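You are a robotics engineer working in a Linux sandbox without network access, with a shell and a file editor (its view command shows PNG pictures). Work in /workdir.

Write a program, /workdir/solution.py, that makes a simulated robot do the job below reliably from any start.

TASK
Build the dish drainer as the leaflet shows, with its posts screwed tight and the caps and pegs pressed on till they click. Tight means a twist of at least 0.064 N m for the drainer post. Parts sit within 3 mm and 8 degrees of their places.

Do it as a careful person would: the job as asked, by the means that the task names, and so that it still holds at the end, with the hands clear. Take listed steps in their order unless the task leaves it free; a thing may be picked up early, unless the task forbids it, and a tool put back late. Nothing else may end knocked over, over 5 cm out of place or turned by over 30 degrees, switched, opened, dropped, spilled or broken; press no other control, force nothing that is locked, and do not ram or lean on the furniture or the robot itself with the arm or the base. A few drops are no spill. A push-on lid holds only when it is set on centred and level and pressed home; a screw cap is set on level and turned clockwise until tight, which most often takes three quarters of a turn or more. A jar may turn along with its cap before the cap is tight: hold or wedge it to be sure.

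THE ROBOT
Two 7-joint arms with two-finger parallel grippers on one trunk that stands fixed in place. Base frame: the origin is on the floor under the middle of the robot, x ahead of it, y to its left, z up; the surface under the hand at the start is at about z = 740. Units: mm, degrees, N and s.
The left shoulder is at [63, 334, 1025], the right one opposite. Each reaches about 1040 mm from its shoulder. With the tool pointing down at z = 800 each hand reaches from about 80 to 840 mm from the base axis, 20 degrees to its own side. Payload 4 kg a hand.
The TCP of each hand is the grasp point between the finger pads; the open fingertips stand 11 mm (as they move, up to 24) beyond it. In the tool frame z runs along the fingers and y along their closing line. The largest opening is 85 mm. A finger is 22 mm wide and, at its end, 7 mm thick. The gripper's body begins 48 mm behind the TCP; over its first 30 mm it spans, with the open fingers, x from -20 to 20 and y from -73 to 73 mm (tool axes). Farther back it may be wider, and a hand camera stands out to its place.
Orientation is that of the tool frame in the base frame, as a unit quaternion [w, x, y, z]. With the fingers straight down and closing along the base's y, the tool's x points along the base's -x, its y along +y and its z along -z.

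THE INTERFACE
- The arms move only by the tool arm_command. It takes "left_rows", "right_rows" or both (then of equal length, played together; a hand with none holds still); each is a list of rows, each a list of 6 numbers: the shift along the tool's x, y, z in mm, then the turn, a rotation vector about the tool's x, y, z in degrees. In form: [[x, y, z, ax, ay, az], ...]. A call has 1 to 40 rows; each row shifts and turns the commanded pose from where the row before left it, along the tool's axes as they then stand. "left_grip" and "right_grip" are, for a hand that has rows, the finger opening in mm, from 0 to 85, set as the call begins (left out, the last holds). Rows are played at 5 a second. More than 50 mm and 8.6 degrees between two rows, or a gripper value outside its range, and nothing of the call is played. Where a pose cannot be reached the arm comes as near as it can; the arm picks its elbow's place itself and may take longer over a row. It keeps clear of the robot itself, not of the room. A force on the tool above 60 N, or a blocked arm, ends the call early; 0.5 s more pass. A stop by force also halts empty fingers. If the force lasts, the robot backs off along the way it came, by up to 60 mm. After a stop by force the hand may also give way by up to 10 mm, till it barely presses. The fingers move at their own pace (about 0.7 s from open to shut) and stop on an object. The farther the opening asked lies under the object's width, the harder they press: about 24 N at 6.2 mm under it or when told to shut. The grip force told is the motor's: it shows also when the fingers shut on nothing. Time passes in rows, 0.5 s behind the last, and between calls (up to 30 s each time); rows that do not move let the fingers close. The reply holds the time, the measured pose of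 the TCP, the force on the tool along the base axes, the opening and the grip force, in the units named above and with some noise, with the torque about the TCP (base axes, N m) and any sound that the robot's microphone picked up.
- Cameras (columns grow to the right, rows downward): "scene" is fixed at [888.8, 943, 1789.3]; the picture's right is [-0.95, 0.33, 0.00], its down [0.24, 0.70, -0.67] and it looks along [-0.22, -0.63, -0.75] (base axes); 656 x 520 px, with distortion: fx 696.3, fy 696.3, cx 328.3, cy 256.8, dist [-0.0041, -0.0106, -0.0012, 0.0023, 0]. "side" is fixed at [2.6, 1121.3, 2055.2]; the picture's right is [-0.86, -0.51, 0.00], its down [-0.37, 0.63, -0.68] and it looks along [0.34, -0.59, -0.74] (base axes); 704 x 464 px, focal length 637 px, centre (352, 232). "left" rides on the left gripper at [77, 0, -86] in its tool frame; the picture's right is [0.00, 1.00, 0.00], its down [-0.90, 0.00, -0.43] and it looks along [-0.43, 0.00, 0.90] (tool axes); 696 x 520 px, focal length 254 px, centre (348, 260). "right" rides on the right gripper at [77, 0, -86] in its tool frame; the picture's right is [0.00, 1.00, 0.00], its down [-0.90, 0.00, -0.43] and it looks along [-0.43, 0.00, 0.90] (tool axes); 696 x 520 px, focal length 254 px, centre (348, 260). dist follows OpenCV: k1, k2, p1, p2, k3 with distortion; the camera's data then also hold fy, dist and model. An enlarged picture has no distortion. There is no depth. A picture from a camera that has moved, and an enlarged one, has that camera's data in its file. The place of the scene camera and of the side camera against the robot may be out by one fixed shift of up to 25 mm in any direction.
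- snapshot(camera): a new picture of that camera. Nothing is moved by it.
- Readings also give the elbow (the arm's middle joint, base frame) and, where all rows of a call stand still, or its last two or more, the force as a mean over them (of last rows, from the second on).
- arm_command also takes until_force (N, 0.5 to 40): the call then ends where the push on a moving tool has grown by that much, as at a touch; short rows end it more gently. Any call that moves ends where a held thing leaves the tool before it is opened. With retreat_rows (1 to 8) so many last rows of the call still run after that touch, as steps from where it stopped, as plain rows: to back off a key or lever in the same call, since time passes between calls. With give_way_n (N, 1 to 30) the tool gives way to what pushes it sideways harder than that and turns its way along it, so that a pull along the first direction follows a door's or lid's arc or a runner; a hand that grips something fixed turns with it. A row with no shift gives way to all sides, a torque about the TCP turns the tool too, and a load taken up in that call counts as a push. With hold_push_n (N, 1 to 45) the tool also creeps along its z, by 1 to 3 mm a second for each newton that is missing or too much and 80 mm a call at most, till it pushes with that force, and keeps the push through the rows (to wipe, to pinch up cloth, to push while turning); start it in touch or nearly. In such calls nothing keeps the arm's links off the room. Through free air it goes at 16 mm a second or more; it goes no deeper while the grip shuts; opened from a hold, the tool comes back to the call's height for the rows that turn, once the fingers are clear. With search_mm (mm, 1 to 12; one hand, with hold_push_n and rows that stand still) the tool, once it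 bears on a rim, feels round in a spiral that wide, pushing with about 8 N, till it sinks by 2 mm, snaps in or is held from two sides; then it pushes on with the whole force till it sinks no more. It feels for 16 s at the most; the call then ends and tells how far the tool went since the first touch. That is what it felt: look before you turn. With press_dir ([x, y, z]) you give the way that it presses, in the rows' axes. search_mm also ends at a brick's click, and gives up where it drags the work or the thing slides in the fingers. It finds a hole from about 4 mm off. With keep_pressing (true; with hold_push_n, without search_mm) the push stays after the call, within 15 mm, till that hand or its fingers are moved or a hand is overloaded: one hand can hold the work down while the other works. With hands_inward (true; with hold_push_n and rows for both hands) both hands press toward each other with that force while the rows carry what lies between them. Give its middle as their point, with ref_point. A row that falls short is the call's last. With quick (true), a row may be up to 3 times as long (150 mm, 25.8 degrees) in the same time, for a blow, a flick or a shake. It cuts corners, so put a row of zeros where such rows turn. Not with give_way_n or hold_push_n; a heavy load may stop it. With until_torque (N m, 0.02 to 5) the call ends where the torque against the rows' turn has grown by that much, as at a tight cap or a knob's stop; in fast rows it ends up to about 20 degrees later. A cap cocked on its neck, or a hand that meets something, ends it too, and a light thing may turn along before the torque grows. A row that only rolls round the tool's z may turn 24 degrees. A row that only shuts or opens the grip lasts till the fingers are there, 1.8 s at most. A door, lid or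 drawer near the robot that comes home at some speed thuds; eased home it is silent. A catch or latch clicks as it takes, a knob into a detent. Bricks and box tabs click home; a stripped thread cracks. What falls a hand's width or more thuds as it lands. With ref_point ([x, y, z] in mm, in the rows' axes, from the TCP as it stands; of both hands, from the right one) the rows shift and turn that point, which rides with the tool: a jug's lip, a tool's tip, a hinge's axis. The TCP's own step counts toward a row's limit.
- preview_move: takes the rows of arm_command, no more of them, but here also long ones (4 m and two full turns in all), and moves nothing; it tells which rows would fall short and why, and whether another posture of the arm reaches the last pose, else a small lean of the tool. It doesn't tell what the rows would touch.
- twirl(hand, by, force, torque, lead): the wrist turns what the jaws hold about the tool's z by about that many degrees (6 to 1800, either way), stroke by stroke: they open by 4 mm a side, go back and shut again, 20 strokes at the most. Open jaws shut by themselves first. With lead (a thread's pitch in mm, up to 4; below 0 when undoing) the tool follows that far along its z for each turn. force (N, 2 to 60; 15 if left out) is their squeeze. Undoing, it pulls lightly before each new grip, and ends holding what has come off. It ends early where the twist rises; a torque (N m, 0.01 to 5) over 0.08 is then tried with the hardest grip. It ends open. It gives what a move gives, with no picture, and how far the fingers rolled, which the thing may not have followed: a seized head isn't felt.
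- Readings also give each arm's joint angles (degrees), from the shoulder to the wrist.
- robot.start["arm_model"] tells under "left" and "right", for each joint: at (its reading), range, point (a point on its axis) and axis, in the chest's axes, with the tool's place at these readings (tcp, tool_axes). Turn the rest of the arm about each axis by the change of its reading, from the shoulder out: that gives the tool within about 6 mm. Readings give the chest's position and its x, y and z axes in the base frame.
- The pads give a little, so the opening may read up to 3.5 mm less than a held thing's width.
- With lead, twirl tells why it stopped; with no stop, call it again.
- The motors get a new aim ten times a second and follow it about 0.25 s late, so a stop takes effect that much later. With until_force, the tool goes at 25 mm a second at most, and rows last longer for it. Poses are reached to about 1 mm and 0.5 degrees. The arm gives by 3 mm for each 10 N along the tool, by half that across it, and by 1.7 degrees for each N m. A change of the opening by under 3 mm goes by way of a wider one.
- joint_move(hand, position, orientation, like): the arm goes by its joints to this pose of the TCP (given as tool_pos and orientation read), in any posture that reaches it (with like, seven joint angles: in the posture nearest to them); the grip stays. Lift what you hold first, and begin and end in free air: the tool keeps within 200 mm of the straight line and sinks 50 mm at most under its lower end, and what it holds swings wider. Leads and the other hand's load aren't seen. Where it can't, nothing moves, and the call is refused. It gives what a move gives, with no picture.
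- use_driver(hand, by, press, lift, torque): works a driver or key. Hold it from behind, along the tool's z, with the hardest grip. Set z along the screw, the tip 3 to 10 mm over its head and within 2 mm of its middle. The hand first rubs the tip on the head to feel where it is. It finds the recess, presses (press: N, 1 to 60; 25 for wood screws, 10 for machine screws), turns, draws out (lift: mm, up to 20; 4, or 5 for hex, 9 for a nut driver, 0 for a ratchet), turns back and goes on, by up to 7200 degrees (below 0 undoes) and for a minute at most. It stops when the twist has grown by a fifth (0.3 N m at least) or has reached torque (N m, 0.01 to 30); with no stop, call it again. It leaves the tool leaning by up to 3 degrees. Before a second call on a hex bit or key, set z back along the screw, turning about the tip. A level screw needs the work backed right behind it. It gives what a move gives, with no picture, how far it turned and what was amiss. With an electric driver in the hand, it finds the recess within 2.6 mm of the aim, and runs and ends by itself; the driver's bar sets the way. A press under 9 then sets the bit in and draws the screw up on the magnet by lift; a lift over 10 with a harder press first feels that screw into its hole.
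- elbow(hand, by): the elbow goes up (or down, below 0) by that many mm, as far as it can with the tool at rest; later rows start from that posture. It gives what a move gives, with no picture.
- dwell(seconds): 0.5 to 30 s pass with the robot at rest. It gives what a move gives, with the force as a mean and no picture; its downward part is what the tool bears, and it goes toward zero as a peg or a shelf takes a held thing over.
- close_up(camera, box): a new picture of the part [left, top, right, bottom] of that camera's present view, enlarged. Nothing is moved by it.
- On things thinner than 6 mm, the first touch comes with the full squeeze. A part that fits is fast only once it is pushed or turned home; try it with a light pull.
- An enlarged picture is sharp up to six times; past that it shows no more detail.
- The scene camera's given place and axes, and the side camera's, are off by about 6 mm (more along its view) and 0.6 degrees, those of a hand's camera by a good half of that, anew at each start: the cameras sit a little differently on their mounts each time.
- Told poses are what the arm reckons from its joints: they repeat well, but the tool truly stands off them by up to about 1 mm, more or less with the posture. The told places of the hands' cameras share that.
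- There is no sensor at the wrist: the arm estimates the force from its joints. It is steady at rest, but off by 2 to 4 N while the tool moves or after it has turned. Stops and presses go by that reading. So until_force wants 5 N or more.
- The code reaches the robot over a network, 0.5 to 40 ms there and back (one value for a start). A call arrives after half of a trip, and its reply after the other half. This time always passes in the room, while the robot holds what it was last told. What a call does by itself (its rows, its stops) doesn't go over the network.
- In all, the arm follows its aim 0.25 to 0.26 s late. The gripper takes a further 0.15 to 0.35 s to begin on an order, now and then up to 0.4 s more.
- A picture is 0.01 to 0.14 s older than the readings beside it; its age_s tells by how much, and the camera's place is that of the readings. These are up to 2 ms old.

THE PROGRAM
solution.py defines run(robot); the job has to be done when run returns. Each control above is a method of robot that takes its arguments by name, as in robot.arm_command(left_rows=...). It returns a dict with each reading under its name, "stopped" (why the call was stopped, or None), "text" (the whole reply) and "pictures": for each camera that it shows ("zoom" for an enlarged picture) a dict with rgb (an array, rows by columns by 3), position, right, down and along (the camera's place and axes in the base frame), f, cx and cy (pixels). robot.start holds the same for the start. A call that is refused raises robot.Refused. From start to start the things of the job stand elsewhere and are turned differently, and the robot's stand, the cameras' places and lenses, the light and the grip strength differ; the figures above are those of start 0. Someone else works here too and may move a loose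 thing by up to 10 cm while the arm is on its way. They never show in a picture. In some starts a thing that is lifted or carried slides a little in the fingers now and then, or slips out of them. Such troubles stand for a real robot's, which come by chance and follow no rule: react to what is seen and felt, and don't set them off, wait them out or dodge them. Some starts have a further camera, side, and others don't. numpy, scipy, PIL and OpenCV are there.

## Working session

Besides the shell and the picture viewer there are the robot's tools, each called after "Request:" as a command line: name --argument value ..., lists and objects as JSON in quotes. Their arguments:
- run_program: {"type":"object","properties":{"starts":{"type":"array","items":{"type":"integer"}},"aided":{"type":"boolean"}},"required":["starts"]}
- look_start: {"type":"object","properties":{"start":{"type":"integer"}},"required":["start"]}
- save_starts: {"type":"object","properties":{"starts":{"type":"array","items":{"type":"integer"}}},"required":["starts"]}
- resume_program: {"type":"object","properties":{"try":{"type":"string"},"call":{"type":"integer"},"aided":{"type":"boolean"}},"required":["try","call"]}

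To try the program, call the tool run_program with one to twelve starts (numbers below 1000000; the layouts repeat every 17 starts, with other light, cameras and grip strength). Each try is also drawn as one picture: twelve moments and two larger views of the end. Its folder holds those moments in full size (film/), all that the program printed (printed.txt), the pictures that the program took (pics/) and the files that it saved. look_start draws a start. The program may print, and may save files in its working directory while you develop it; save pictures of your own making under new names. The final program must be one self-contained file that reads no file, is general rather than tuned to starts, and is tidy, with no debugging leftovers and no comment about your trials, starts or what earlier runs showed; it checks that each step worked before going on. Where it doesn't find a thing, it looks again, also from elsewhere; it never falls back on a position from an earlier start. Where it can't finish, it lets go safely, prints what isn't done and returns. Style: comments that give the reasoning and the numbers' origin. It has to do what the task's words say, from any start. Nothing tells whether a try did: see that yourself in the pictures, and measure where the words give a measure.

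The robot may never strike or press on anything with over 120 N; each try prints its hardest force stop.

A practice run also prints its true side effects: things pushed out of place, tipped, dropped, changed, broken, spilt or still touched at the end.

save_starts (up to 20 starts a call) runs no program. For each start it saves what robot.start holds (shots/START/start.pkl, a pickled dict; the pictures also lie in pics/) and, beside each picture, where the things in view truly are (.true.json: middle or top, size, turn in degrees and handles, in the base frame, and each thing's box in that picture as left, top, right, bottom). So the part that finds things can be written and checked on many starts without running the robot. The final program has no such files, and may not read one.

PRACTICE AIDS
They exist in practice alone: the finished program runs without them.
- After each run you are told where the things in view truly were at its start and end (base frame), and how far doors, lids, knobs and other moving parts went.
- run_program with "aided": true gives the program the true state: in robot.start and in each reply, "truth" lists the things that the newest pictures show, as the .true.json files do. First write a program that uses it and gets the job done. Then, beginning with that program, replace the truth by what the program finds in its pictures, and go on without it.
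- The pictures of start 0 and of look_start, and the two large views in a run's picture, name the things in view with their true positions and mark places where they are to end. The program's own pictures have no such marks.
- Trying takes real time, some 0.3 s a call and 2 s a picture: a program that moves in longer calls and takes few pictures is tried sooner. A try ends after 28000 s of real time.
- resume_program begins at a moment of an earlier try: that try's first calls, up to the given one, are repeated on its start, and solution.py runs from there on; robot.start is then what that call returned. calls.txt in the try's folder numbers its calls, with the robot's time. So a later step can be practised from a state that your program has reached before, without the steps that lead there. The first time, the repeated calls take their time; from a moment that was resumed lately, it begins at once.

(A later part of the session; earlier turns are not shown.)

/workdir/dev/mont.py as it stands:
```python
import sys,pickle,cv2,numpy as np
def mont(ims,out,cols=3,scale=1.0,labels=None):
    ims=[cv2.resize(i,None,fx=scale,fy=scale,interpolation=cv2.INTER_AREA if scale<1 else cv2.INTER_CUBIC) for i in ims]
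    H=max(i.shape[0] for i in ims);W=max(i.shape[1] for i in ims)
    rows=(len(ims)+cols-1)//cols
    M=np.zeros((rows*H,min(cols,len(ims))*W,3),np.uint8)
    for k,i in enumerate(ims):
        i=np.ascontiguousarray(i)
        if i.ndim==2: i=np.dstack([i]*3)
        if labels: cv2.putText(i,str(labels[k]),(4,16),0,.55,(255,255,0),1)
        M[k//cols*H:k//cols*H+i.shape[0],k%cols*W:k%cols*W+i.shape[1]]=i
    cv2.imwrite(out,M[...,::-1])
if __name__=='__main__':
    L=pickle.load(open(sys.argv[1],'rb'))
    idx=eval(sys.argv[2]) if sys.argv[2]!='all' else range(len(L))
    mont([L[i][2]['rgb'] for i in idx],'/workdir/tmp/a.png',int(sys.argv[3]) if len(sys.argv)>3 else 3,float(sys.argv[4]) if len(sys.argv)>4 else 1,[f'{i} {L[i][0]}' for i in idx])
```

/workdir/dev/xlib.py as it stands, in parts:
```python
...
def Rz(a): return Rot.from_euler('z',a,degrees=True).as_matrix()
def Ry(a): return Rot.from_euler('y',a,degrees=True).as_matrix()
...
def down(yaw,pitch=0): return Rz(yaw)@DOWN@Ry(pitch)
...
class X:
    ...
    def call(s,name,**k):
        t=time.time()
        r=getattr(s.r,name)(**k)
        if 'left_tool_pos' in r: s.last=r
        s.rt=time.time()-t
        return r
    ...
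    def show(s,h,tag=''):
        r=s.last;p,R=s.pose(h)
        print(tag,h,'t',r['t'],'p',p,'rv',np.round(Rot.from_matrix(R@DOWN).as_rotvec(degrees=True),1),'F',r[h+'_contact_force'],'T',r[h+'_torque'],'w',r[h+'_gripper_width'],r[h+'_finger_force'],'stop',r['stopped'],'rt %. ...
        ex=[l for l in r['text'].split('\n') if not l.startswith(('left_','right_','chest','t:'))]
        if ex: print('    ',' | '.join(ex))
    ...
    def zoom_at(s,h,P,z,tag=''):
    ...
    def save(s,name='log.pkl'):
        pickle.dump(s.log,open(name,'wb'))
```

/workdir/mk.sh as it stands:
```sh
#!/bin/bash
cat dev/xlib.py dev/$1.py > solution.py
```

```bash
cd /workdir; cat >> dev/xlib.py <<'EOF'

def srs(h,p,R,sw):
    """closed form joints for swivel angles sw (deg)"""
    sg=1 if h=='left' else -1
    S=np.array([60,330*sg,1025.]);W=np.array(p)-309.5*R[:,2];d=W-S;D=np.linalg.norm(d);u=d/D
    a,b=420.8,314.4
    if D>a+b: return None
    al=(a*a-b*b+D*D)/(2*D);r=np.sqrt(a*a-al*al)
    up=np.array([0,0,1.])-u[2]*u;up/=np.linalg.norm(up);side=np.cross(u,up)
    out=[]
    for s in np.radians(np.atleast_1d(sw)):
        E=al*u+r*(np.cos(s)*up+np.sin(s)*side);z1=E/a;z2=(d-E)/b
        q1=np.degrees(np.arctan2(z1[1],z1[0]));q2=np.degrees(np.arccos(z1[2]))
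        M=Rz(q1)@Ry(q2);v=M.T@z2;q3=np.degrees(np.arctan2(v[1],v[0]));q4=np.degrees(np.arccos(np.clip(v[2],-1,1)))
        M=M@Rz(q3)@Ry(q4);N=M.T@R@Rz(180)
        q5=np.degrees(np.arctan2(N[1,2],N[0,2]));q6=np.degrees(np.arccos(N[2,2]));q7=np.degrees(np.arctan2(N[2,1],-N[2,0]))
        out.append([-q1*sg,q2,q3*sg,q4,q5*sg,q6,q7*sg])
    return np.array(out)
def R2q(R):
    q=Rot.from_matrix(R).as_quat();return [float(q[3]),*map(float,q[:3])]
def jm(s,h,p,R,tag='',sw=0,quiet=False):
    q=srs(h,p,R,sw)
    t=s.last['t']
    try:
        r=s.call('joint_move',hand=h,position=[float(v) for v in p],orientation=R2q(R),**({} if q is None else dict(like=[float(v) for v in q[0]])))
    except s.r.Refused as e:
        print('refused',tag,e);return None
    if not quiet:
        s.show(h,tag);print('   want',np.round(p,1),'like',None if q is None else np.round(q[0]),'got',r[h+'_joint angles'],'dt %.1f'%(r['t']-t))
    return r
X.jm=jm
np.set_printoptions(precision=2,suppress=True,linewidth=150)
EOF
sed -i "s/if not l.startswith(('left_','right_','chest','t:'))\]/if not l.startswith(('left_','right_','chest','t:')) and 'joints allow' not in l]/" dev/xlib.py
cat > dev/e2.py <<'EOF'
def run(robot):
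    x=X(robot)
    B=np.array([524,40,760.])
    x.jm('right',[400,-450,1000],down(180))
    def view(h,T,yaw,d,z,tag,pitch=0,off=8):
        R=down(yaw,pitch)
        dirn=R@np.array([-np.sin(np.radians(off)),0,np.cos(np.radians(off))])
        c=np.array(T)-dirn*d
        if x.jm(h,c-R@[77,0,-86],R,tag=tag):
            return x.zoom_at(h,T,z,tag)
    for yaw in (30,100,170,240,300):
        view('left',B,yaw,270,2.0,'base%d'%yaw,off=10)
    view('left',B,150,270,2.0,'basep',pitch=-25,off=15)
    view('left',B,60,270,2.0,'basep',pitch=20,off=15)
    view('left',B,240,270,2.0,'basep',pitch=20,off=15)
    view('left',[505,290,800],90,300,2.5,'hoops',off=20,pitch=10)
    view('left',[505,290,800],150,300,2.5,'hoops',off=20,pitch=-10)
    view('left',[505,290,800],270,300,2.5,'hoops',off=20,pitch=10)
    view('left',[625,290,810],30,300,2.5,'posts',off=20,pitch=10)
    x.jm('left',[400,450,1000],down(180))
    B=np.array([524,-20,760.])
    for yaw in (60,150,240,330):
        view('right',B,yaw,290,1.7,'base%d'%yaw,off=10)
    view('right',B,90,290,1.7,'basep',pitch=20,off=15)
    S=[489,-287,760]
    for yaw in (90,180,270):
        view('right',S,yaw,270,2.2,'shelf',off=10)
    view('right',S,60,270,2.2,'shelf',off=20,pitch=25)
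    view('right',S,300,270,2.2,'shelf',off=20,pitch=25)
    x.save()
EOF
./mk.sh e2
```

```text
(no output)
```

Request:
run_program --starts '[11]'

```text
start 11: the program ran to its end; ended at 177 s after 45 calls; force stops 0; side effects: none; picture: runs/004_start11/film.png
truly, at the start (base frame, mm): drainer base middle [524.0, -18.0, 753.0], turned -93.0 degrees; plate hoop middle [505.0, 374.0, 789.0], turned -90.0 degrees; plate hoop middle [505.0, 332.0, 789.0], turned -90.0 degrees; plate hoop middle [505.0, 290.0, 789.0], turned -90.0 degrees; plate hoop middle [505.0, 248.0, 789.0], turned -90.0 degrees; plate hoop middle [505.0, 206.0, 789.0], turned -90.0 degrees; drainer shelf middle [489.0, -287.0, 767.0], turned -85.0 degrees; cutlery cup middle [762.0, -353.0, 783.0], turned -12.0 degrees; drainer post middle [625.0, 372.0, 812.0], turned -90.0 degrees; ball cap middle [331.0, 98.0, 751.0], turned 135.0 degrees; drainer post middle [625.0, 317.0, 812.0], turned -90.0 degrees; ball cap middle [582.0, 194.0, 759.0], turned 176.0 degrees; drainer post middle [625.0, 262.0, 812.0], turned -90.0 degrees; ball cap middle [386.0, 352.0, 759.0], turned 146.0 degrees; drainer post middle [625.0, 207.0, 812.0], turned -90.0 degrees; ball cap middle [371.0, -61.0, 751.0], turned 92.0 degrees
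truly, at the end (base frame, mm): drainer base middle [524.0, -18.0, 753.0], turned -93.0 degrees; plate hoop middle [505.0, 374.0, 789.0], turned -90.0 degrees; plate hoop middle [505.0, 332.0, 789.0], turned -90.0 degrees; plate hoop middle [505.0, 290.0, 789.0], turned -90.0 degrees; plate hoop middle [505.0, 248.0, 789.0], turned -90.0 degrees; plate hoop middle [505.0, 206.0, 789.0], turned -90.0 degrees; drainer shelf middle [489.0, -287.0, 767.0], turned -85.0 degrees; cutlery cup middle [762.0, -353.0, 783.0], turned -12.0 degrees; drainer post middle [625.0, 372.0, 812.0], turned -90.0 degrees; ball cap middle [331.0, 98.0, 751.0], turned 135.0 degrees; drainer post middle [625.0, 317.0, 812.0], turned -90.0 degrees; ball cap middle [582.0, 194.0, 759.0], turned 176.0 degrees; drainer post middle [625.0, 262.0, 812.0], turned -90.0 degrees; ball cap middle [386.0, 352.0, 759.0], turned 146.0 degrees; drainer post middle [625.0, 207.0, 812.0], turned -90.0 degrees; ball cap middle [371.0, -61.0, 751.0], turned 92.0 degrees
537.3   3.1 959.6] like [  35.   41.    0.   62.   -0.   77. -155.] got [35.4, 41.2, 1.6, 62.2, -1.2, 76.9, -153.9] dt 9.4
base150 right t 111.5 p [501.3  -6.5 959.6] rv [  0.3   0.  149.7] F [-3.5, 0.4, 0.3] T [-0.08, -0.71, -0.05] w 85.3 0.1 stop None rt 5.3
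   want [500.9  -6.7 959.6] like [ 36.  36.   0.  72.  -0.  72. -66.] got [36.1, 36.2, 0.1, 71.4, -0.2, 72.6, -66.2] dt 5.2
base240 right t 116.9 p [510.2 -43.2 959.4] rv [  -0.1   -0.  -119.9] F [-2.7, 0.8, 0.2] T [-0.16, -0.64, 0.07] w 85.3 0.0 stop None rt 4.6
   want [510.7 -43.1 959.6] like [32. 34. -0. 75.  0. 71. 28.] got [31.1, 34.4, -2.3, 74.8, 1.4, 70.8, 26.6] dt 5.4
base330 right t 122.2 p [547.  -33.8 959.6] rv [  0.    0.  -30.1] F [-2.1, -0.6, 0.5] T [0.06, -0.37, 0.01] w 85.3 0.0 stop None rt 4.4
   want [547.1 -33.3 959.6] like [ 31.  39.   0.  66.  -0.  75. 119.] got [30.4, 39.3, -1.4, 65.8, 0.9, 74.9, 118.0] dt 5.3
basep right t 135.6 p [524.3  47.9 941.6] rv [-15.4  15.9  89.2] F [-1.1, -0.2, 0.2] T [-0.06, -0.28, 0.03] w 85.3 0.2 stop None rt 13.5
   want [524.   48.2 941.7] like [  46.   58.    0.   35.   14.  101. -135.] got [46.7, 57.9, 2.9, 34.9, 11.6, 101.4, -133.8] dt 13.4
shelf right t 139.1 p [ 488.6 -257.1  939.7] rv [-0.1  0.3 90.2] F [-1.2, 0.0, -0.5] T [0.02, -0.19, 0.11] w 85.3 0.0 stop None rt 4.2
   want [ 489.  -256.9  939.9] like [  10.   23.    0.   98.   -0.   59. -100.] got [9.2, 23.3, -0.6, 97.7, 0.5, 59.1, -99.8] dt 3.5
shelf right t 144.5 p [ 459. -287.  940.] rv [  0.   0. 180.] F [-2.3, 0.2, 0.3] T [-0.08, -0.51, -0.07] w 85.3 0.1 stop None rt 6.8
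   want [ 458.9 -287.   939.9] like [  6.  19.   0. 104.  -0.  57.  -6.] got [5.1, 19.3, -1.2, 104.0, 0.4, 56.8, -6.4] dt 5.4
shelf right t 150.0 p [ 489.2 -316.8  939.5] rv [ -0.  -0. -90.] F [-3.0, -0.7, 0.1] T [-0.01, -0.46, 0.03] w 85.3 0.1 stop None rt 6.6
   want [ 489.  -317.1  939.9] like [ 2. 23.  0. 99. -0. 58. 88.] got [1.7, 22.5, 0.2, 99.0, -0.1, 58.5, 88.6] dt 5.5
shelf right t 162.4 p [ 517.5 -237.6  918.4] rv [-13.1  22.5  59.4] F [-1.9, -1.5, 0.6] T [-0.03, -0.29, 0.08] w 85.3 0.0 stop None rt 13.4
   want [ 517.5 -237.7  918.5] like [  21.   42.    0.   75.   15.   84. -146.] got [22.7, 41.6, 2.6, 74.9, 14.0, 83.3, -144.3] dt 12.4
shelf right t 177.4 p [ 517.7 -336.3  918.6] rv [ 13.3  22.9 -59. ] F [-0.7, 0.8, 0.0] T [-0.22, -0.18, 0.07] w 85.3 0.1 stop None rt 15.5
   want [ 517.5 -336.3  918.5] like [-13.  39.   0.  81. -18.  79. 139.] got [-13.6, 38.7, -0.9, 80.8, -18.0, 78.7, 139.3] dt 15.0
```

```bash
cd /workdir; cat runs/004_start11/printed.txt | cut -c1-200 | head -60
```

```text
 right t 6.9 p [ 399.7 -450.5 1000. ] rv [  0.    0.2 179.9] F [-3.4, 0.9, -0.8] T [-0.18, -0.48, -0.04] w 85.3 0.1 stop None rt 8.5
   want [ 400 -450 1000] like [-19.  10.   0. 104.  -0.  66.  19.] got [-16.2, 10.0, 4.0, 104.3, -0.7, 65.6, 20.4] dt 6.9
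base30 left t 10.7 p [550.3  54.6 939.8] rv [ 0.2 -0.1 30. ] F [-0.2, -1.1, 1.7] T [0.19, -0.04, -0.06] w 85.3 0.0 stop None rt 4.7
   want [550.1  55.1 939.9] like [ 29.  39.   0.  70.  -0.  71. 121.] got [29.1, 39.1, -0.4, 69.9, 0.6, 71.1, 120.4] dt 3.8
base100 left t 14.9 p [518.7  69.6 939.5] rv [ 0.1 -0.3 99.8] F [1.1, 1.7, -0.2] T [-0.05, 0.33, -0.19] w 85.3 0.1 stop None rt 5.5
   want [518.8  69.7 939.9] like [30. 34. -0. 79.  0. 67. 50.] got [30.5, 34.5, 1.7, 78.5, -0.8, 67.1, 51.3] dt 4.2
base170 left t 19.3 p [494.6  45.3 939.9] rv [  0.    0.  169.8] F [0.2, 1.9, -2.4] T [-0.13, 0.43, -0.3] w 85.3 0.0 stop None rt 4.3
   want [494.3  45.2 939.9] like [ 33.  33.  -0.  80.   0.  66. -23.] got [33.1, 33.4, 0.0, 80.3, 0.0, 66.3, -22.9] dt 4.4
base240 left t 23.6 p [509.5  13.6 939.6] rv [   0.1   -0.  -120.3] F [-0.4, -1.1, -2.0] T [0.32, 0.32, -0.22] w 85.3 0.1 stop None rt 4.6
   want [508.9  13.9 939.9] like [ 35.  37.  -0.  73.   0.  69. -95.] got [36.1, 37.3, 1.9, 73.3, -1.2, 69.5, -93.9] dt 4.3
base300 left t 27.3 p [539.   13.7 940.2] rv [  0.1   0.1 -60. ] F [-1.9, 0.5, -1.6] T [0.04, -0.17, -0.05] w 85.3 0.1 stop None rt 4.3
   want [539.1  13.9 939.9] like [  33.   41.    0.   67.   -0.   72. -153.] got [34.7, 40.7, 2.8, 66.7, -1.9, 72.8, -152.1] dt 3.7
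refused basep it found no way there; nothing moved
basep left t 41.3 p [557.4  97.  921.8] rv [-10.4  18.   59.7] F [0.4, -1.1, -2.2] T [0.16, 0.27, -0.03] w 85.3 0.1 stop None rt 14.2
   want [557.2  97.6 921.8] like [ 14.  42.   0.  72. -20.  73. 113.] got [12.5, 41.8, -3.6, 72.0, -17.6, 72.2, 110.8] dt 14.0
basep left t 53.3 p [490.7 -17.3 922. ] rv [  20.7   12.  -118.5] F [1.1, -0.1, -1.9] T [0.28, 0.49, -0.19] w 85.3 0.1 stop None rt 10.4
   want [490.8 -17.6 921.8] like [  49.   43.   -0.   69.   19.   75. -116.] got [50.1, 43.1, 2.1, 69.0, 17.9, 75.2, -114.3] dt 12.0
hoops left t 64.7 p [504.8 298.5 997.8] rv [-7.8  7.8 90. ] F [-0.3, -1.7, -3.1] T [0.34, 0.2, -0.29] w 85.3 0.1 stop None rt 10.6
   want [505.  298.8 997.4] like [ -3.  21.  -0.  90. -11.  69.  97.] got [-3.3, 21.2, -0.5, 90.1, -10.4, 69.4, 96.3] dt 11.4
hoops left t 69.3 p [556.1 260.2 988. ] rv [ 13.   -3.1 149.1] F [-1.2, 0.0, -1.7] T [0.14, 0.24, -0.2] w 85.3 0.2 stop None rt 4.1
   want [556.3 260.4 988.5] like [10. 36.  0. 68.  3. 86. 19.] got [10.1, 35.7, 0.4, 67.8, 3.0, 85.9, 20.2] dt 4.6
hoops left t 76.3 p [505.2 281.5 997.5] rv [  7.6   8.  -89.7] F [1.2, -2.1, -1.0] T [0.42, 0.23, -0.24] w 85.3 0.2 stop None rt 7.1
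   want [505.  281.2 997.4] like [  13.   23.   -0.   88.   10.   72. -106.] got [14.4, 22.9, 2.5, 87.6, 9.2, 72.1, -105.2] dt 7.0
posts left t 89.7 p [ 632.6  294.3 1007.6] rv [-2.4  9.9 29.9] F [-1.1, -0.3, 0.2] T [0.04, -0.3, 0.04] w 85.3 0.0 stop None rt 14.5
   want [ 632.6  294.4 1007.4] like [  1.  46.  -0.  44.  -5.  98. 149.] got [0.0, 46.6, -2.3, 43.8, -3.4, 98.2, 148.1] dt 13.4
 left t 96.9 p [ 400.1  450.2 1000.5] rv [  -0.    -0.2 -179.9] F [2.2, -1.1, -0.5] T [0.25, 0.58, -0.33] w 85.3 0.0 stop None rt 7.0
   want [ 400  450 1000] like [-19.  10.   0. 104.  -0.  66.  19.] got [-17.5, 10.1, 2.7, 104.2, -0.6, 65.7, 20.3] dt 7.2
base60 right t 106.3 p [537.2   2.8 959. ] rv [ 0.1  0.4 60.1] F [-1.3, -1.6, 0.2] T [0.11, -0.35, 0.04] w 85.3 0.1 stop None rt 9.2
   want [537.3   3.1 959.6] like [  35.   41.    0.   62.   -0.   77. -155.] got [35.4, 41.2, 1.6, 62.2, -1.2, 76.9, -153.9] dt 9.4
base150 right t 111.5 p [501.3  -6.5 959.6] rv [  0.3   0.  149.7] F [-3.5, 0.4, 0.3] T [-0.08, -0.71, -0.05] w 85.3 0.1 stop None rt 5.3
   want [500.9  -6.7 959.6] like [ 36.  36.   0.  72.  -0.  72. -66.] got [36.1, 36.2, 0.1, 71.4, -0.2, 72.6, -66.2] dt 5.2
base240 right t 116.9 p [510.2 -43.2 959.4] rv [  -0.1   -0.  -119.9] F [-2.7, 0.8, 0.2] T [-0.16, -0.64, 0.07] w 85.3 0.0 stop None rt 4.6
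   want [510.7 -43.1 959.6] like [32. 34. -0. 75.  0. 71. 28.] got [31.1, 34.4, -2.3, 74.8, 1.4, 70.8, 26.6] dt 5.4
base330 right t 122.2 p [547.  -33.8 959.6] rv [  0.    0.  -30.1] F [-2.1, -0.6, 0.5] T [0.06, -0.37, 0.01] w 85.3 0.0 stop None rt 4.4
   want [547.1 -33.3 959.6] like [ 31.  39.   0.  66.  -0.  75. 119.] got [30.4, 39.3, -1.4, 65.8, 0.9, 74.9, 118.0] dt 5.3
basep right t 135.6 p [524.3  47.9 941.6] rv [-15.4  15.9  89.2] F [-1.1, -0.2, 0.2] T [-0.06, -0.28, 0.03] w 85.3 0.2 stop None rt 13.5
   want [524.   48.2 941.7] like [  46.   58.    0.   35.   14.  101. -135.] got [46.7, 57.9, 2.9, 34.9, 11.6, 101.4, -133.8] dt 13.4
shelf right t 139.1 p [ 488.6 -257.1  939.7] rv [-0.1  0.3 90.2] F [-1.2, 0.0, -0.5] T [0.02, -0.19, 0.11] w 85.3 0.0 stop None rt 4.2
   want [ 489.  -256.9  939.9] like [  10.   23.    0.   98.   -0.   59. -100.] got [9.2, 23.3, -0.6, 97.7, 0.5, 59.1, -99.8] dt 3.5
shelf right t 144.5 p [ 459. -287.  940.] rv [  0.   0. 180.] F [-2.3, 0.2, 0.3] T [-0.08, -0.51, -0.07] w 85.3 0.1 stop None rt 6.8
   want [ 458.9 -287.   939.9] like [  6.  19.   0. 104.  -0.  57.  -6.] got [5.1, 19.3, -1.2, 104.0, 0.4, 56.8, -6.4] dt 5.4
shelf right t 150.0 p [ 489.2 -316.8  939.5] rv [ -0.  -0. -90.] F [-3.0, -0.7, 0.1] T [-0.01, -0.46, 0.03] w 85.3 0.1 stop None rt 6.6
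   want [ 489.  -317.1  939.9] like [ 2. 23.  0. 99. -0. 58. 88.] got [1.7, 22.5, 0.2, 99.0, -0.1, 58.5, 88.6] dt 5.5
shelf right t 162.4 p [ 517.5 -237.6  918.4] rv [-13.1  22.5  59.4] F [-1.9, -1.5, 0.6] T [-0.03, -0.29, 0.08] w 85.3 0.0 stop None rt 13.4
   want [ 517.5 -237.7  918.5] like [  21.   42.    0.   75.   15.   84. -146.] got [22.7, 41.6, 2.6, 74.9, 14.0, 83.3, -144.3] dt 12.4
shelf right t 177.4 p [ 517.7 -336.3  918.6] rv [ 13.3  22.9 -59. ] F [-0.7, 0.8, 0.0] T [-0.22, -0.18, 0.07] w 85.3 0.1 stop None rt 15.5
   want [ 517.5 -336.3  918.5] like [-13.  39.   0.  81. -18.  79. 139.] got [-13.6, 38.7, -0.9, 80.8, -18.0, 78.7, 139.3] dt 15.0
```

```bash
cd /workdir; cat > dev/g2.py <<'EOF'
import pickle,cv2,numpy as np
from scipy.optimize import least_squares
from scipy.spatial.transform import Rotation as Rot
np.set_printoptions(precision=2,suppress=True,linewidth=150)
L=pickle.load(open('runs/004_start11/log.pkl','rb'))
def q2R(q): return Rot.from_quat([q[1],q[2],q[3],q[0]]).as_matrix()
def blobs(p,lo=20,hi=900):
    g=p['rgb'].astype(np.float32).mean(2)
    bg=cv2.morphologyEx(g,cv2.MORPH_CLOSE,np.ones((31,31)))
    m=(g<.6*bg).astype(np.uint8)
    n,lab,st,c=cv2.connectedComponentsWithStats(m)
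    out=[]
    for i in range(1,n):
        if lo<st[i,4]<hi and st[i,4]>.6*st[i,2]*st[i,3] and .6<st[i,2]/st[i,3]<1.6: out.append([*c[i],st[i,4]])
    return np.array(out)
def cam(k,m,usetool=False):
    t,h,p,r=L[k];A=np.array([p['right'],p['down'],p['along']]).T
    c=p['position']
    if usetool: c=r[h+'_tool_pos']+q2R(r[h+'_orientation'])@[77,0,-86.3]
    return c+A@m[:3],A@Rot.from_rotvec(m[3:],degrees=True).as_matrix(),p['f'],np.array([p['cx'],p['cy']])-.5
def proj(C,P):
    v=(P-C[0])@C[1];return C[3]+C[2]*v[:,:2]/v[:,2:]
def holes(x):
    Q=np.array([[-80+x[4]*i,s*x[5],0] for s in(-1,1) for i in range(-2,3)])
    return Q@Rot.from_euler('z',x[3],degrees=True).as_matrix().T+x[:3]
res={}
if __name__=='__main__':
  for k,(t,h,p,r) in enumerate(L):
    R=q2R(r[h+'_orientation']);print(k,t,h,p['position']-r[h+'_tool_pos']-R@[77,0,-86.3])
for h in('left','right'):
  for usetool in (True,False):
    x0=np.array([524,-18,762,-93,32,46,0,0,0,0,0,0.])
    obs=[]
    for k,(t,hh,p,r) in enumerate(L):
        if hh==h and t.startswith('base'):
            b=blobs(p);u=proj(cam(k,x0[6:]),holes(x0))
            D=np.linalg.norm(u[:,None]-b[None,:,:2],axis=2);ok=D.min(1)<20
            obs.append((k,np.where(ok)[0],b[D.argmin(1)[ok],:2]))
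    f=lambda x:np.concatenate([(proj(cam(k,x[6:],usetool),holes(x)[i])-u).ravel() for k,i,u in obs])
    s=least_squares(f,x0,loss='soft_l1',f_scale=.5)
    res[h]=s.x
    if __name__=='__main__':
        print(h,usetool,s.x,'rms',np.sqrt(np.mean(s.fun**2)),len(s.fun))
        print('  sd',np.sqrt(np.diag(np.linalg.inv(s.jac.T@s.jac)))*.3)
        print([ (k,len(i),np.round((proj(cam(k,s.x[6:],usetool),holes(s.x)[i])-u).mean(0),2).tolist()) for k,i,u in obs])
EOF
python3 dev/g2.py
```

```text
0 base30 left [-0.45  1.8   0.13]
1 base100 left [-0.34  1.75  0.32]
2 base170 left [-0.88  1.45  0.3 ]
3 base240 left [-1.05  1.27 -0.03]
4 base300 left [-0.56  1.25 -0.01]
5 basep left [-0.59  1.68 -0.09]
6 basep left [-0.75  1.26  0.01]
7 hoops left [-0.69  1.52  0.25]
8 hoops left [-0.66  1.31  0.34]
9 hoops left [-0.5   1.12 -0.14]
10 posts left [-0.65  1.49 -0.01]
11 base60 right [0.95 0.54 0.28]
12 base150 right [0.76 0.7  0.3 ]
13 base240 right [0.47 0.46 0.23]
14 base330 right [1.1  0.45 0.2 ]
15 basep right [0.77 0.66 0.26]
16 shelf right [ 1.16  0.63 -0.03]
17 shelf right [ 0.7  0.4 -0. ]
18 shelf right [0.9 0.2 0.2]
19 shelf right [0.78 0.54 0.23]
20 shelf right [ 0.82  0.56 -0.11]
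left True [525.01 -17.3  752.71 -92.73  38.32  55.63   0.64   8.85 -42.09  -0.55   0.01  -0.25] rms 0.28221881262281745 140
  sd [ 0.26  1.7   5.69  0.14  2.91  4.22  0.52  3.95 18.28  0.1   0.1   0.14]
[(0, 10, [0.13, 0.3]), (1, 10, [-0.41, 0.12]), (2, 10, [0.48, -0.2]), (3, 10, [-0.22, 0.21]), (4, 10, [0.08, -0.5]), (5, 10, [-0.03, -0.2]), (6, 10, [0.01, 0.19])]
left False [523.47 -20.95 770.17 -92.62  29.53  42.87   0.58  -3.    12.98  -0.5    0.04  -0.37] rms 0.17424028131208988 140
  sd [ 0.15  1.04  3.47  0.14  1.77  2.57  0.38  2.42 11.16  0.09  0.09  0.13]
[(0, 10, [-0.33, 0.1]), (1, 10, [0.01, 0.16]), (2, 10, [0.22, -0.06]), (3, 10, [-0.1, 0.06]), (4, 10, [0.2, -0.28]), (5, 10, [0.02, -0.06]), (6, 10, [-0.04, 0.06])]
right True [523.67 -42.97 784.28 -91.75  22.58  32.76  -1.22 -11.94  62.48   0.15   0.41  -0.99] rms 0.13417352737342253 98
  sd [ 0.14  4.74  4.07  0.28  1.88  2.73  0.3   2.91 12.54  0.07  0.15  0.25]
[(11, 10, [0.01, -0.09]), (12, 10, [0.05, -0.08]), (13, 9, [-0.21, 0.01]), (14, 10, [0.12, 0.15]), (15, 10, [0.02, 0.01])]
right False [524.79 -30.56 774.53 -92.55  27.28  39.59  -0.81  -5.21  30.76   0.1    0.07  -0.25] rms 0.08979820584355362 98
  sd [ 0.27  5.39  4.63  0.23  2.14  3.1   0.35  3.32 14.27  0.07  0.13  0.21]
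[(11, 10, [0.08, -0.02]), (12, 10, [-0.01, 0.06]), (13, 9, [0.06, -0.09]), (14, 10, [-0.1, 0.04]), (15, 10, [-0.02, 0.0])]
```

```bash
cd /workdir; cat > dev/vis0.py <<'EOF'
import pickle,cv2,numpy as np
from scipy.optimize import least_squares
from scipy.spatial.transform import Rotation as Rot
np.set_printoptions(precision=2,suppress=True,linewidth=170)
def Rz(a): return Rot.from_euler('z',a,degrees=True).as_matrix()
def cam(p,m):
    A=np.array([p['right'],p['down'],p['along']]).T
    return p['position']+A@m[:3],A@Rot.from_rotvec(m[3:],degrees=True).as_matrix(),p['f'],np.array([p['cx'],p['cy']])-.5
def proj(C,P):
    v=(P-C[0])@C[1];return C[3]+C[2]*v[...,:2]/v[...,2:]
def samp(img,uv): return cv2.remap(img,uv[...,0].astype(np.float32),uv[...,1].astype(np.float32),cv2.INTER_LINEAR,borderMode=cv2.BORDER_CONSTANT,borderValue=np.nan)
def chan(p,name):
    if name not in p:
        c=cv2.GaussianBlur(p['rgb'].astype(np.float32),(0,0),.8)
        s=c.sum(2)+15
        p[name]={'dark':-c.mean(2)/100,'light':c.mean(2)/100,'green':(c[...,1]-c[...,0])/s*-6,'red':(c[...,0]-c[...,1])/s*2,'tan':(c[...,2]-c[...,0])/s*4}[name]
    return p[name]
def search(p,C,P,N,ch,r):
    u=proj(C,P);n=proj(C,P+.1*N)-u
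    return u,n
def line(a,b,n,k=12):
    t=np.linspace(.06,.94,k)[:,None];a=np.array(a,float);b=np.array(b,float)
    return a+t*(b-a),np.tile((b-a)/np.linalg.norm(b-a),(k,1)),np.tile(np.array(n,float),(k,1))
def circ(c,r,k=12):
    a=np.arange(k)*2*np.pi/k;n=np.c_[np.cos(a),np.sin(a),0*a]
    return np.array(c)+r*n,np.c_[-n[:,1],n[:,0],0*a],n
def fit(model,x0,views,mount,rs=(8,4,2),free=None,draw=None,minstr=.02):
    """model(x,campos)->list of (P,T,N,channel); mount(x,hand)"""
    x=np.array(x0,float);free=np.arange(len(x)) if free is None else np.array(free)
    for r in rs:
        obs=[]
        for h,p in views:
            C=cam(p,mount(x,h));o=[]
            for P,T,N,ch in model(x,C[0]):
                u=proj(C,P);t=proj(C,P+.1*T)-u;t/=np.linalg.norm(t,axis=1)[:,None]+1e-12;n=np.c_[t[:,1],-t[:,0]]
                n*=np.sign(((proj(C,P+.1*N)-u)*n).sum(1))[:,None]
                ts=np.arange(-r-1,r+1.1,.5);pr=samp(chan(p,ch),u[:,None]+ts[None,:,None]*n[:,None])
                g=(pr[:,:-2]-pr[:,2:]);ok=np.isfinite(g).all(1);g=np.nan_to_num(g)
                i=g[:,1:-1].argmax(1)+1;k=np.arange(len(g));a,b,c=g[k,i-1],g[k,i],g[k,i+1]
                ok&=(b>minstr)&(b>=a)&(b>=c)
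                d=ts[i+1]+.5*np.clip(.5*(a-c)/np.minimum(a-2*b+c,-1e-9),-1,1)
                o.append((u+d[:,None]*n,n,ok))
            obs.append([np.concatenate(v) for v in zip(*o)])
        def f(y):
            z=x.copy();z[free]=y;out=[]
            for (h,p),(u,n,ok) in zip(views,obs):
                C=cam(p,mount(z,h));P=np.concatenate([e[0] for e in model(z,C[0])])
                out.append(np.nan_to_num(((proj(C,P)-u)*n).sum(1))[ok])
            return np.concatenate(out)
        s=least_squares(f,x[free],loss='cauchy',f_scale=max(.5,r/4),max_nfev=15);x[free]=s.x
    sd=np.zeros(len(x));sd[free]=np.sqrt(np.diag(np.linalg.pinv(s.jac.T@s.jac)))*.5
    print('n',len(s.fun),'med',np.median(abs(s.fun)))
    if draw is not None:
        from mont import mont
        ims=[]
        for k in draw:
            h,p=views[k];C=cam(p,mount(x,h));im=p['rgb'].copy()
            for u,ok in zip(proj(C,np.concatenate([e[0] for e in model(x,C[0])])),obs[k][2]):
                if np.isfinite(u).all() and abs(u).max()<2000: cv2.circle(im,tuple(int(round(v)) for v in u),1,(0,255,0) if ok else (255,0,0),-1)
            ims.append(im)
        mont(ims,'/workdir/tmp/a.png',3)
    return x,sd
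EOF
cat > dev/g3.py <<'EOF'
from vis0 import *
L3=pickle.load(open('runs/003_start11/log.pkl','rb'));L4=pickle.load(open('runs/004_start11/log.pkl','rb'))
views=[(h,p) for t,h,p,r in L4 if t.startswith('base')]+[(L3[k][1],L3[k][2]) for k in(0,1,2,6,7,19)]
names='x y z yaw pitch half rh x0 L W zr bx0 bx1 by br bz'.split()
x0=[523.7,-19,764,-92.7,32,46.4,3.5,-80,160,110,756,40,140,90,10,752, .6,0,0,-.5,0,-.4, -.8,0,0,.1,.1,-.3]
def model(x,c):
    R=Rz(x[3]);o=np.array([x[0],x[1],0]);E=[]
    for s in(-1,1):
        for i in range(-2,3): E.append((*circ([x[7]+x[4]*i,s*x[5],x[2]],x[6]),'dark'))
        for a,b,n in (([-x[8],s*x[9]],[x[8],s*x[9]],[0,s,0]),([s*x[8],-x[9]],[s*x[8],x[9]],[s,0,0])):
            cl=R.T@(c-o);far=(np.array([*a,0])-cl)@n>0
            z=x[10] if far else 740
            E.append((*line([*a,z],[*b,z],n,30),'green'))
    return [(P@R.T+o,T@R.T,N@R.T,ch) for P,T,N,ch in E]
mount=lambda x,h:x[16:22] if h=='left' else x[22:28]
x,sd=fit(model,x0,views,mount,rs=(12,6,3,2),draw=[0,5,7],free=list(range(11))+list(range(16,28)))
for n,a,b in zip(names+['m']*12,x,sd): print(n,round(a,2),round(b,2),end=' | ')
pickle.dump(x,open('tmp/g3.pkl','wb'))
EOF
PYTHONPATH=dev python3 dev/g3.py
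```

```text
Traceback (most recent call last):
  File "/workdir/dev/g3.py", line 1, in <module>
    from vis0 import *
  File "/workdir/dev/vis0.py", line 1, in <module>
    import pickle,cv2,numpy as np
ModuleNotFoundError: No module named 'cv2'
```

View /workdir/tmp/a.png

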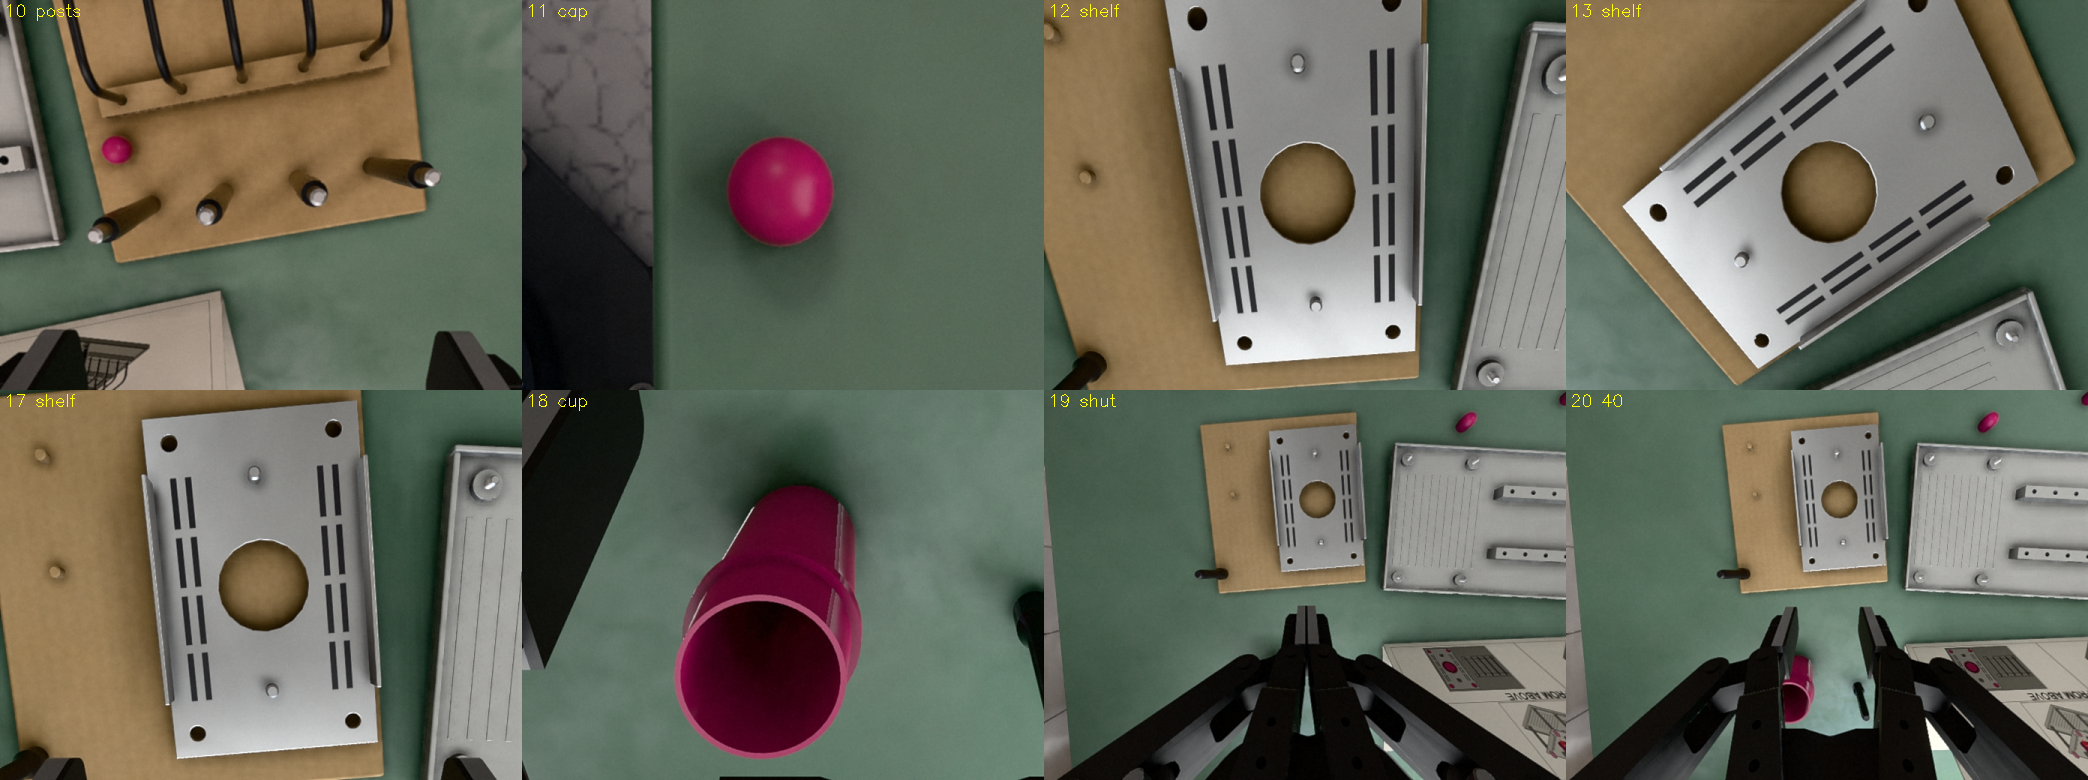

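```bash
cd /workdir; python3 dev/g3.py
```

```text
n 3259 med 0.24280375958861888
x 523.78 0.02 | y -16.08 0.03 | z 767.57 0.08 | yaw -92.66 0.01 | pitch 30.96 0.01 | half 44.95 0.02 | rh 3.02 0.01 | x0 -75.99 0.03 | L 160.21 0.07 | W 110.41 0.05 | zr 759.07 0.12 | bx0 40.0 0.0 | bx1 140.0 0.0 | by 90.0 0.0 | br 10.0 0.0 | bz 752.0 0.0 | m 1.07 0.06 | m -0.96 0.08 | m 3.94 0.09 | m -0.48 0.02 | m -0.07 0.01 | m -0.34 0.01 | m 1.3 0.14 | m 2.28 0.25 | m 5.19 0.11 | m 0.27 0.04 | m -0.04 0.02 | m -0.34 0.01 | 
```

```bash
cd /workdir; cat > dev/g4.py <<'EOF'
from vis0 import *
from mont import mont
L3=pickle.load(open('runs/003_start11/log.pkl','rb'));L4=pickle.load(open('runs/004_start11/log.pkl','rb'))
x=pickle.load(open('tmp/g3.pkl','rb'));M={'left':x[16:22],'right':x[22:28]}
def ortho(e,o,yaw,z,xr,yr,s=3):
    t,h,p,r=e;C=cam(p,M[h])
    X,Y=np.meshgrid(np.arange(xr[0],xr[1],1/s),np.arange(yr[0],yr[1],1/s))
    P=np.dstack([X,Y,0*X])@Rz(yaw).T+[o[0],o[1],z]
    u=proj(C,P).astype(np.float32);im=cv2.remap(p['rgb'],u[...,0],u[...,1],cv2.INTER_CUBIC)
    for v in range(int(np.ceil(xr[0]/10))*10,xr[1],10):
        k=int((v-xr[0])*s);im[:5 if v%50 else 12,k]=(255,255,0)
        if v%20==0: cv2.putText(im,str(v),(k-10,24),0,.35,(255,255,0))
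    for v in range(int(np.ceil(yr[0]/10))*10,yr[1],10):
        k=int((v-yr[0])*s);im[k,:5 if v%50 else 12]=(255,255,0)
        if v%20==0: cv2.putText(im,str(v),(13,k+3),0,.35,(255,255,0))
    return im
if __name__=='__main__':
    mont([ortho(L4[13],x[:2],x[3],752,(-165,165),(-115,115)),ortho(L4[17],(489.8,-286.5),-85,759,(-70,70),(-115,115))],'tmp/a.png',2)
EOF
python3 dev/g4.py
```

```text
(no output)
```

View /workdir/tmp/a.png

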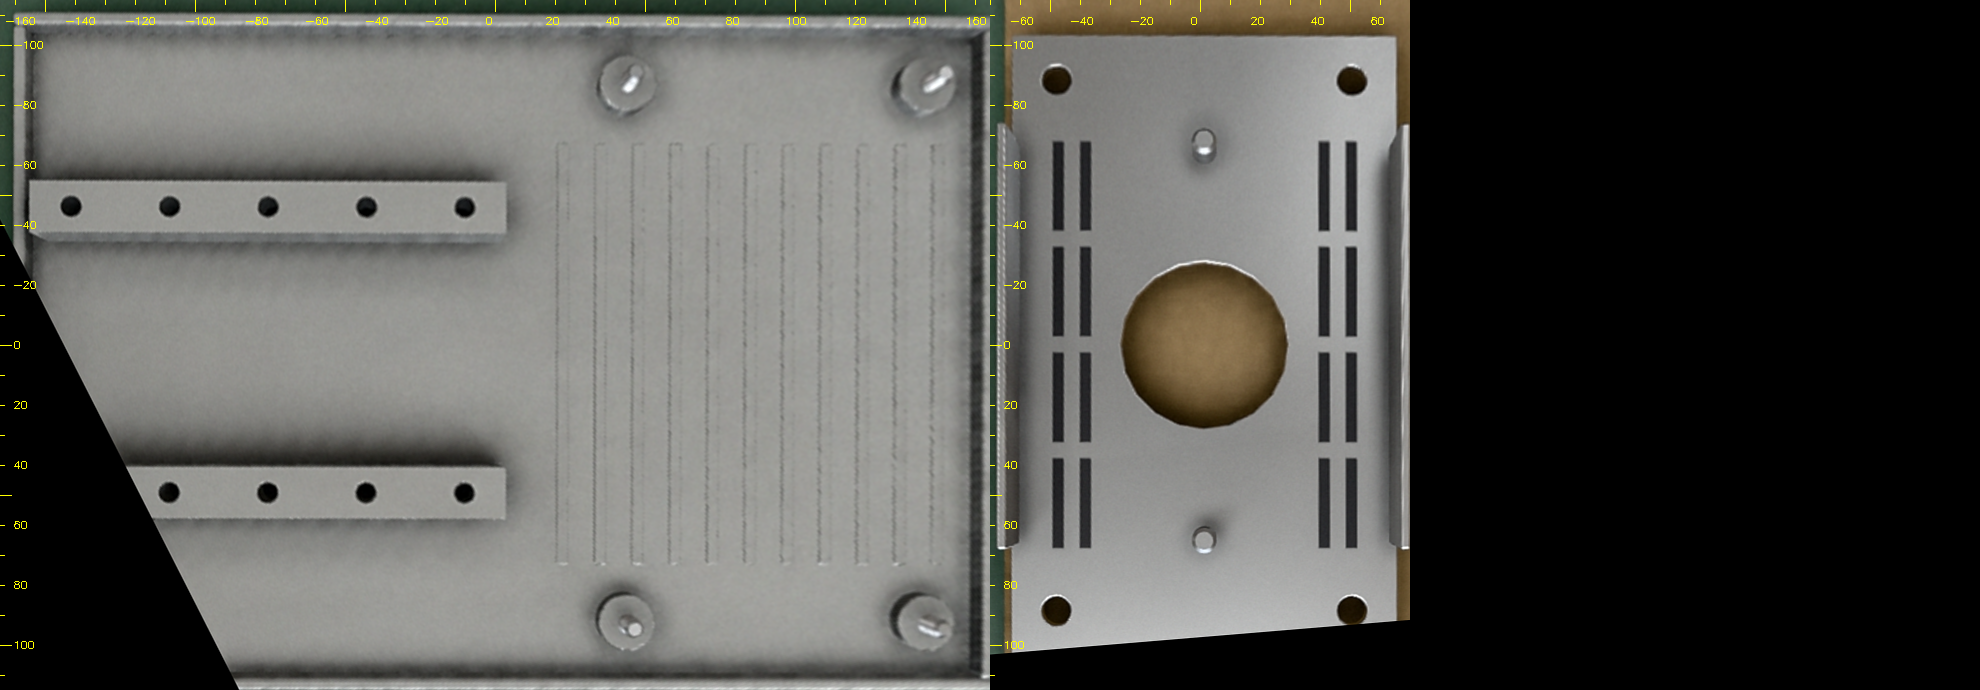

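```bash
cd /workdir; cat > dev/g5.py <<'EOF'
from vis0 import *
from mont import mont
L3=pickle.load(open('runs/003_start11/log.pkl','rb'));L4=pickle.load(open('runs/004_start11/log.pkl','rb'))
DL={'left':np.array([-.62,1.45,.12]),'right':np.array([.84,.52,.16])}
for t,h,p,r in L3+L4: p['position']=p['position']-DL[h]
views=[(h,p) for t,h,p,r in L4 if t.startswith(('base','shelf'))]+[(L3[k][1],L3[k][2]) for k in(0,1,2,6,7,19,12,13,17)]
D=dict(x=524.2,y=-17.5,z=767.3,yaw=-92.66,pitch=31,half=45,rh=3,x0=-76,L=160,W=110,zr=759,
 sx=489.2,sy=-286.7,sz=759,syaw=-85,hx=49,hy=88.5,hr=4.8,R=27.5,s1=39.7,s2=48.7,sw=1.8,a1=2.7,a2=32.5,a3=38,a4=67.8,SW=64,SL=103)
names=list(D);n=len(D)
x0=list(D.values())+[1,-1,4,-.5,0,-.35, 1.3,2,5,.27,0,-.34]
def model(x,c):
    g=type('o',(),dict(zip(names,x)))
    R=Rz(x[3]);o=np.array([x[0],x[1],0]);E=[]
    for s in(-1,1):
        for i in range(-2,3): E.append((*circ([x[7]+x[4]*i,s*x[5],x[2]],x[6]),'dark'))
        for a,b,n in (([-x[8],s*x[9]],[x[8],s*x[9]],[0,s,0]),([s*x[8],-x[9]],[s*x[8],x[9]],[s,0,0])):
            cl=R.T@(c-o);far=(np.array([*a,0])-cl)@n>0
            z=x[10] if far else 740
            E.append((*line([*a,z],[*b,z],n,20),'green'))
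    out=[(P@R.T+o,T@R.T,N@R.T,ch) for P,T,N,ch in E]
    R=Rz(g.syaw);o=np.array([g.sx,g.sy,g.sz]);E=[(*circ([0,0,0],g.R,24),'dark')]
    for s in(-1,1):
        E.append((*line([-60,s*g.SL,0],[60,s*g.SL,0],[0,s,0]),'tan'))
        for t in(-1,1):
            E.append((*circ([s*g.hx,t*g.hy,0],g.hr),'dark'))
            E.append((*line([s*g.SW,t*75,0],[s*g.SW,t*100,0],[s,0,0],4),'tan'))
            for xs in(g.s1,g.s2):
                for a,b in((g.a1,g.a2),(g.a3,g.a4)):
                    for u in(-1,1): E.append((*line([s*xs+u*g.sw,t*a,0],[s*xs+u*g.sw,t*b,0],[u,0,0],3),'dark'))
                    for yy,u in((a,-1),(b,1)): E.append((*line([s*xs-.3,t*yy,0],[s*xs+.3,t*yy,0],[0,u*t,0],2),'dark'))
    Z={}
    for P,T,N,ch in out+[(P@R.T+o,T@R.T,N@R.T,ch) for P,T,N,ch in E]: Z.setdefault(ch,[]).append((P,T,N))
    return [(*[np.concatenate(v) for v in zip(*l)],ch) for ch,l in Z.items()]
mount=lambda x,h:x[n:n+6] if h=='left' else x[n+6:n+12]
if __name__=='__main__':
    x,sd=fit(model,x0,views,mount,rs=(6,3,2))
    for nn,a,b in zip(names+['m']*12,x,sd): print(nn,round(a,2),round(b,2),end=' | ')
    pickle.dump(x,open('tmp/g5.pkl','wb'))
EOF
time python3 dev/g5.py
```

```text
n 5974 med 0.30264431122704794
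x 524.41 0.01 | y -17.2 0.03 | z 767.29 0.07 | yaw -92.74 0.01 | pitch 30.97 0.01 | half 44.97 0.02 | rh 3.03 0.01 | x0 -75.64 0.03 | L 158.73 0.05 | W 109.54 0.05 | zr 761.19 0.13 | sx 489.88 0.01 | sy -286.73 0.01 | sz 760.3 0.06 | syaw -85.19 0.01 | hx 48.92 0.03 | hy 87.96 0.04 | hr 4.86 0.02 | R 27.4 0.03 | s1 39.52 0.02 | s2 48.53 0.02 | sw 1.83 0.01 | a1 2.7 0.03 | a2 32.35 0.03 | a3 37.72 0.03 | a4 67.4 0.03 | SW 64.06 0.03 | SL 103.27 0.04 | m 1.25 0.07 | m -1.26 0.09 | m 3.96 0.07 | m -0.54 0.02 | m -0.13 0.01 | m -0.27 0.01 | m -0.99 0.07 | m 1.23 0.09 | m 5.2 0.06 | m 0.19 0.02 | m 0.03 0.01 | m -0.09 0.01 | 
real	1m9.131s
user	1m10.763s
sys	0m0.239s
```

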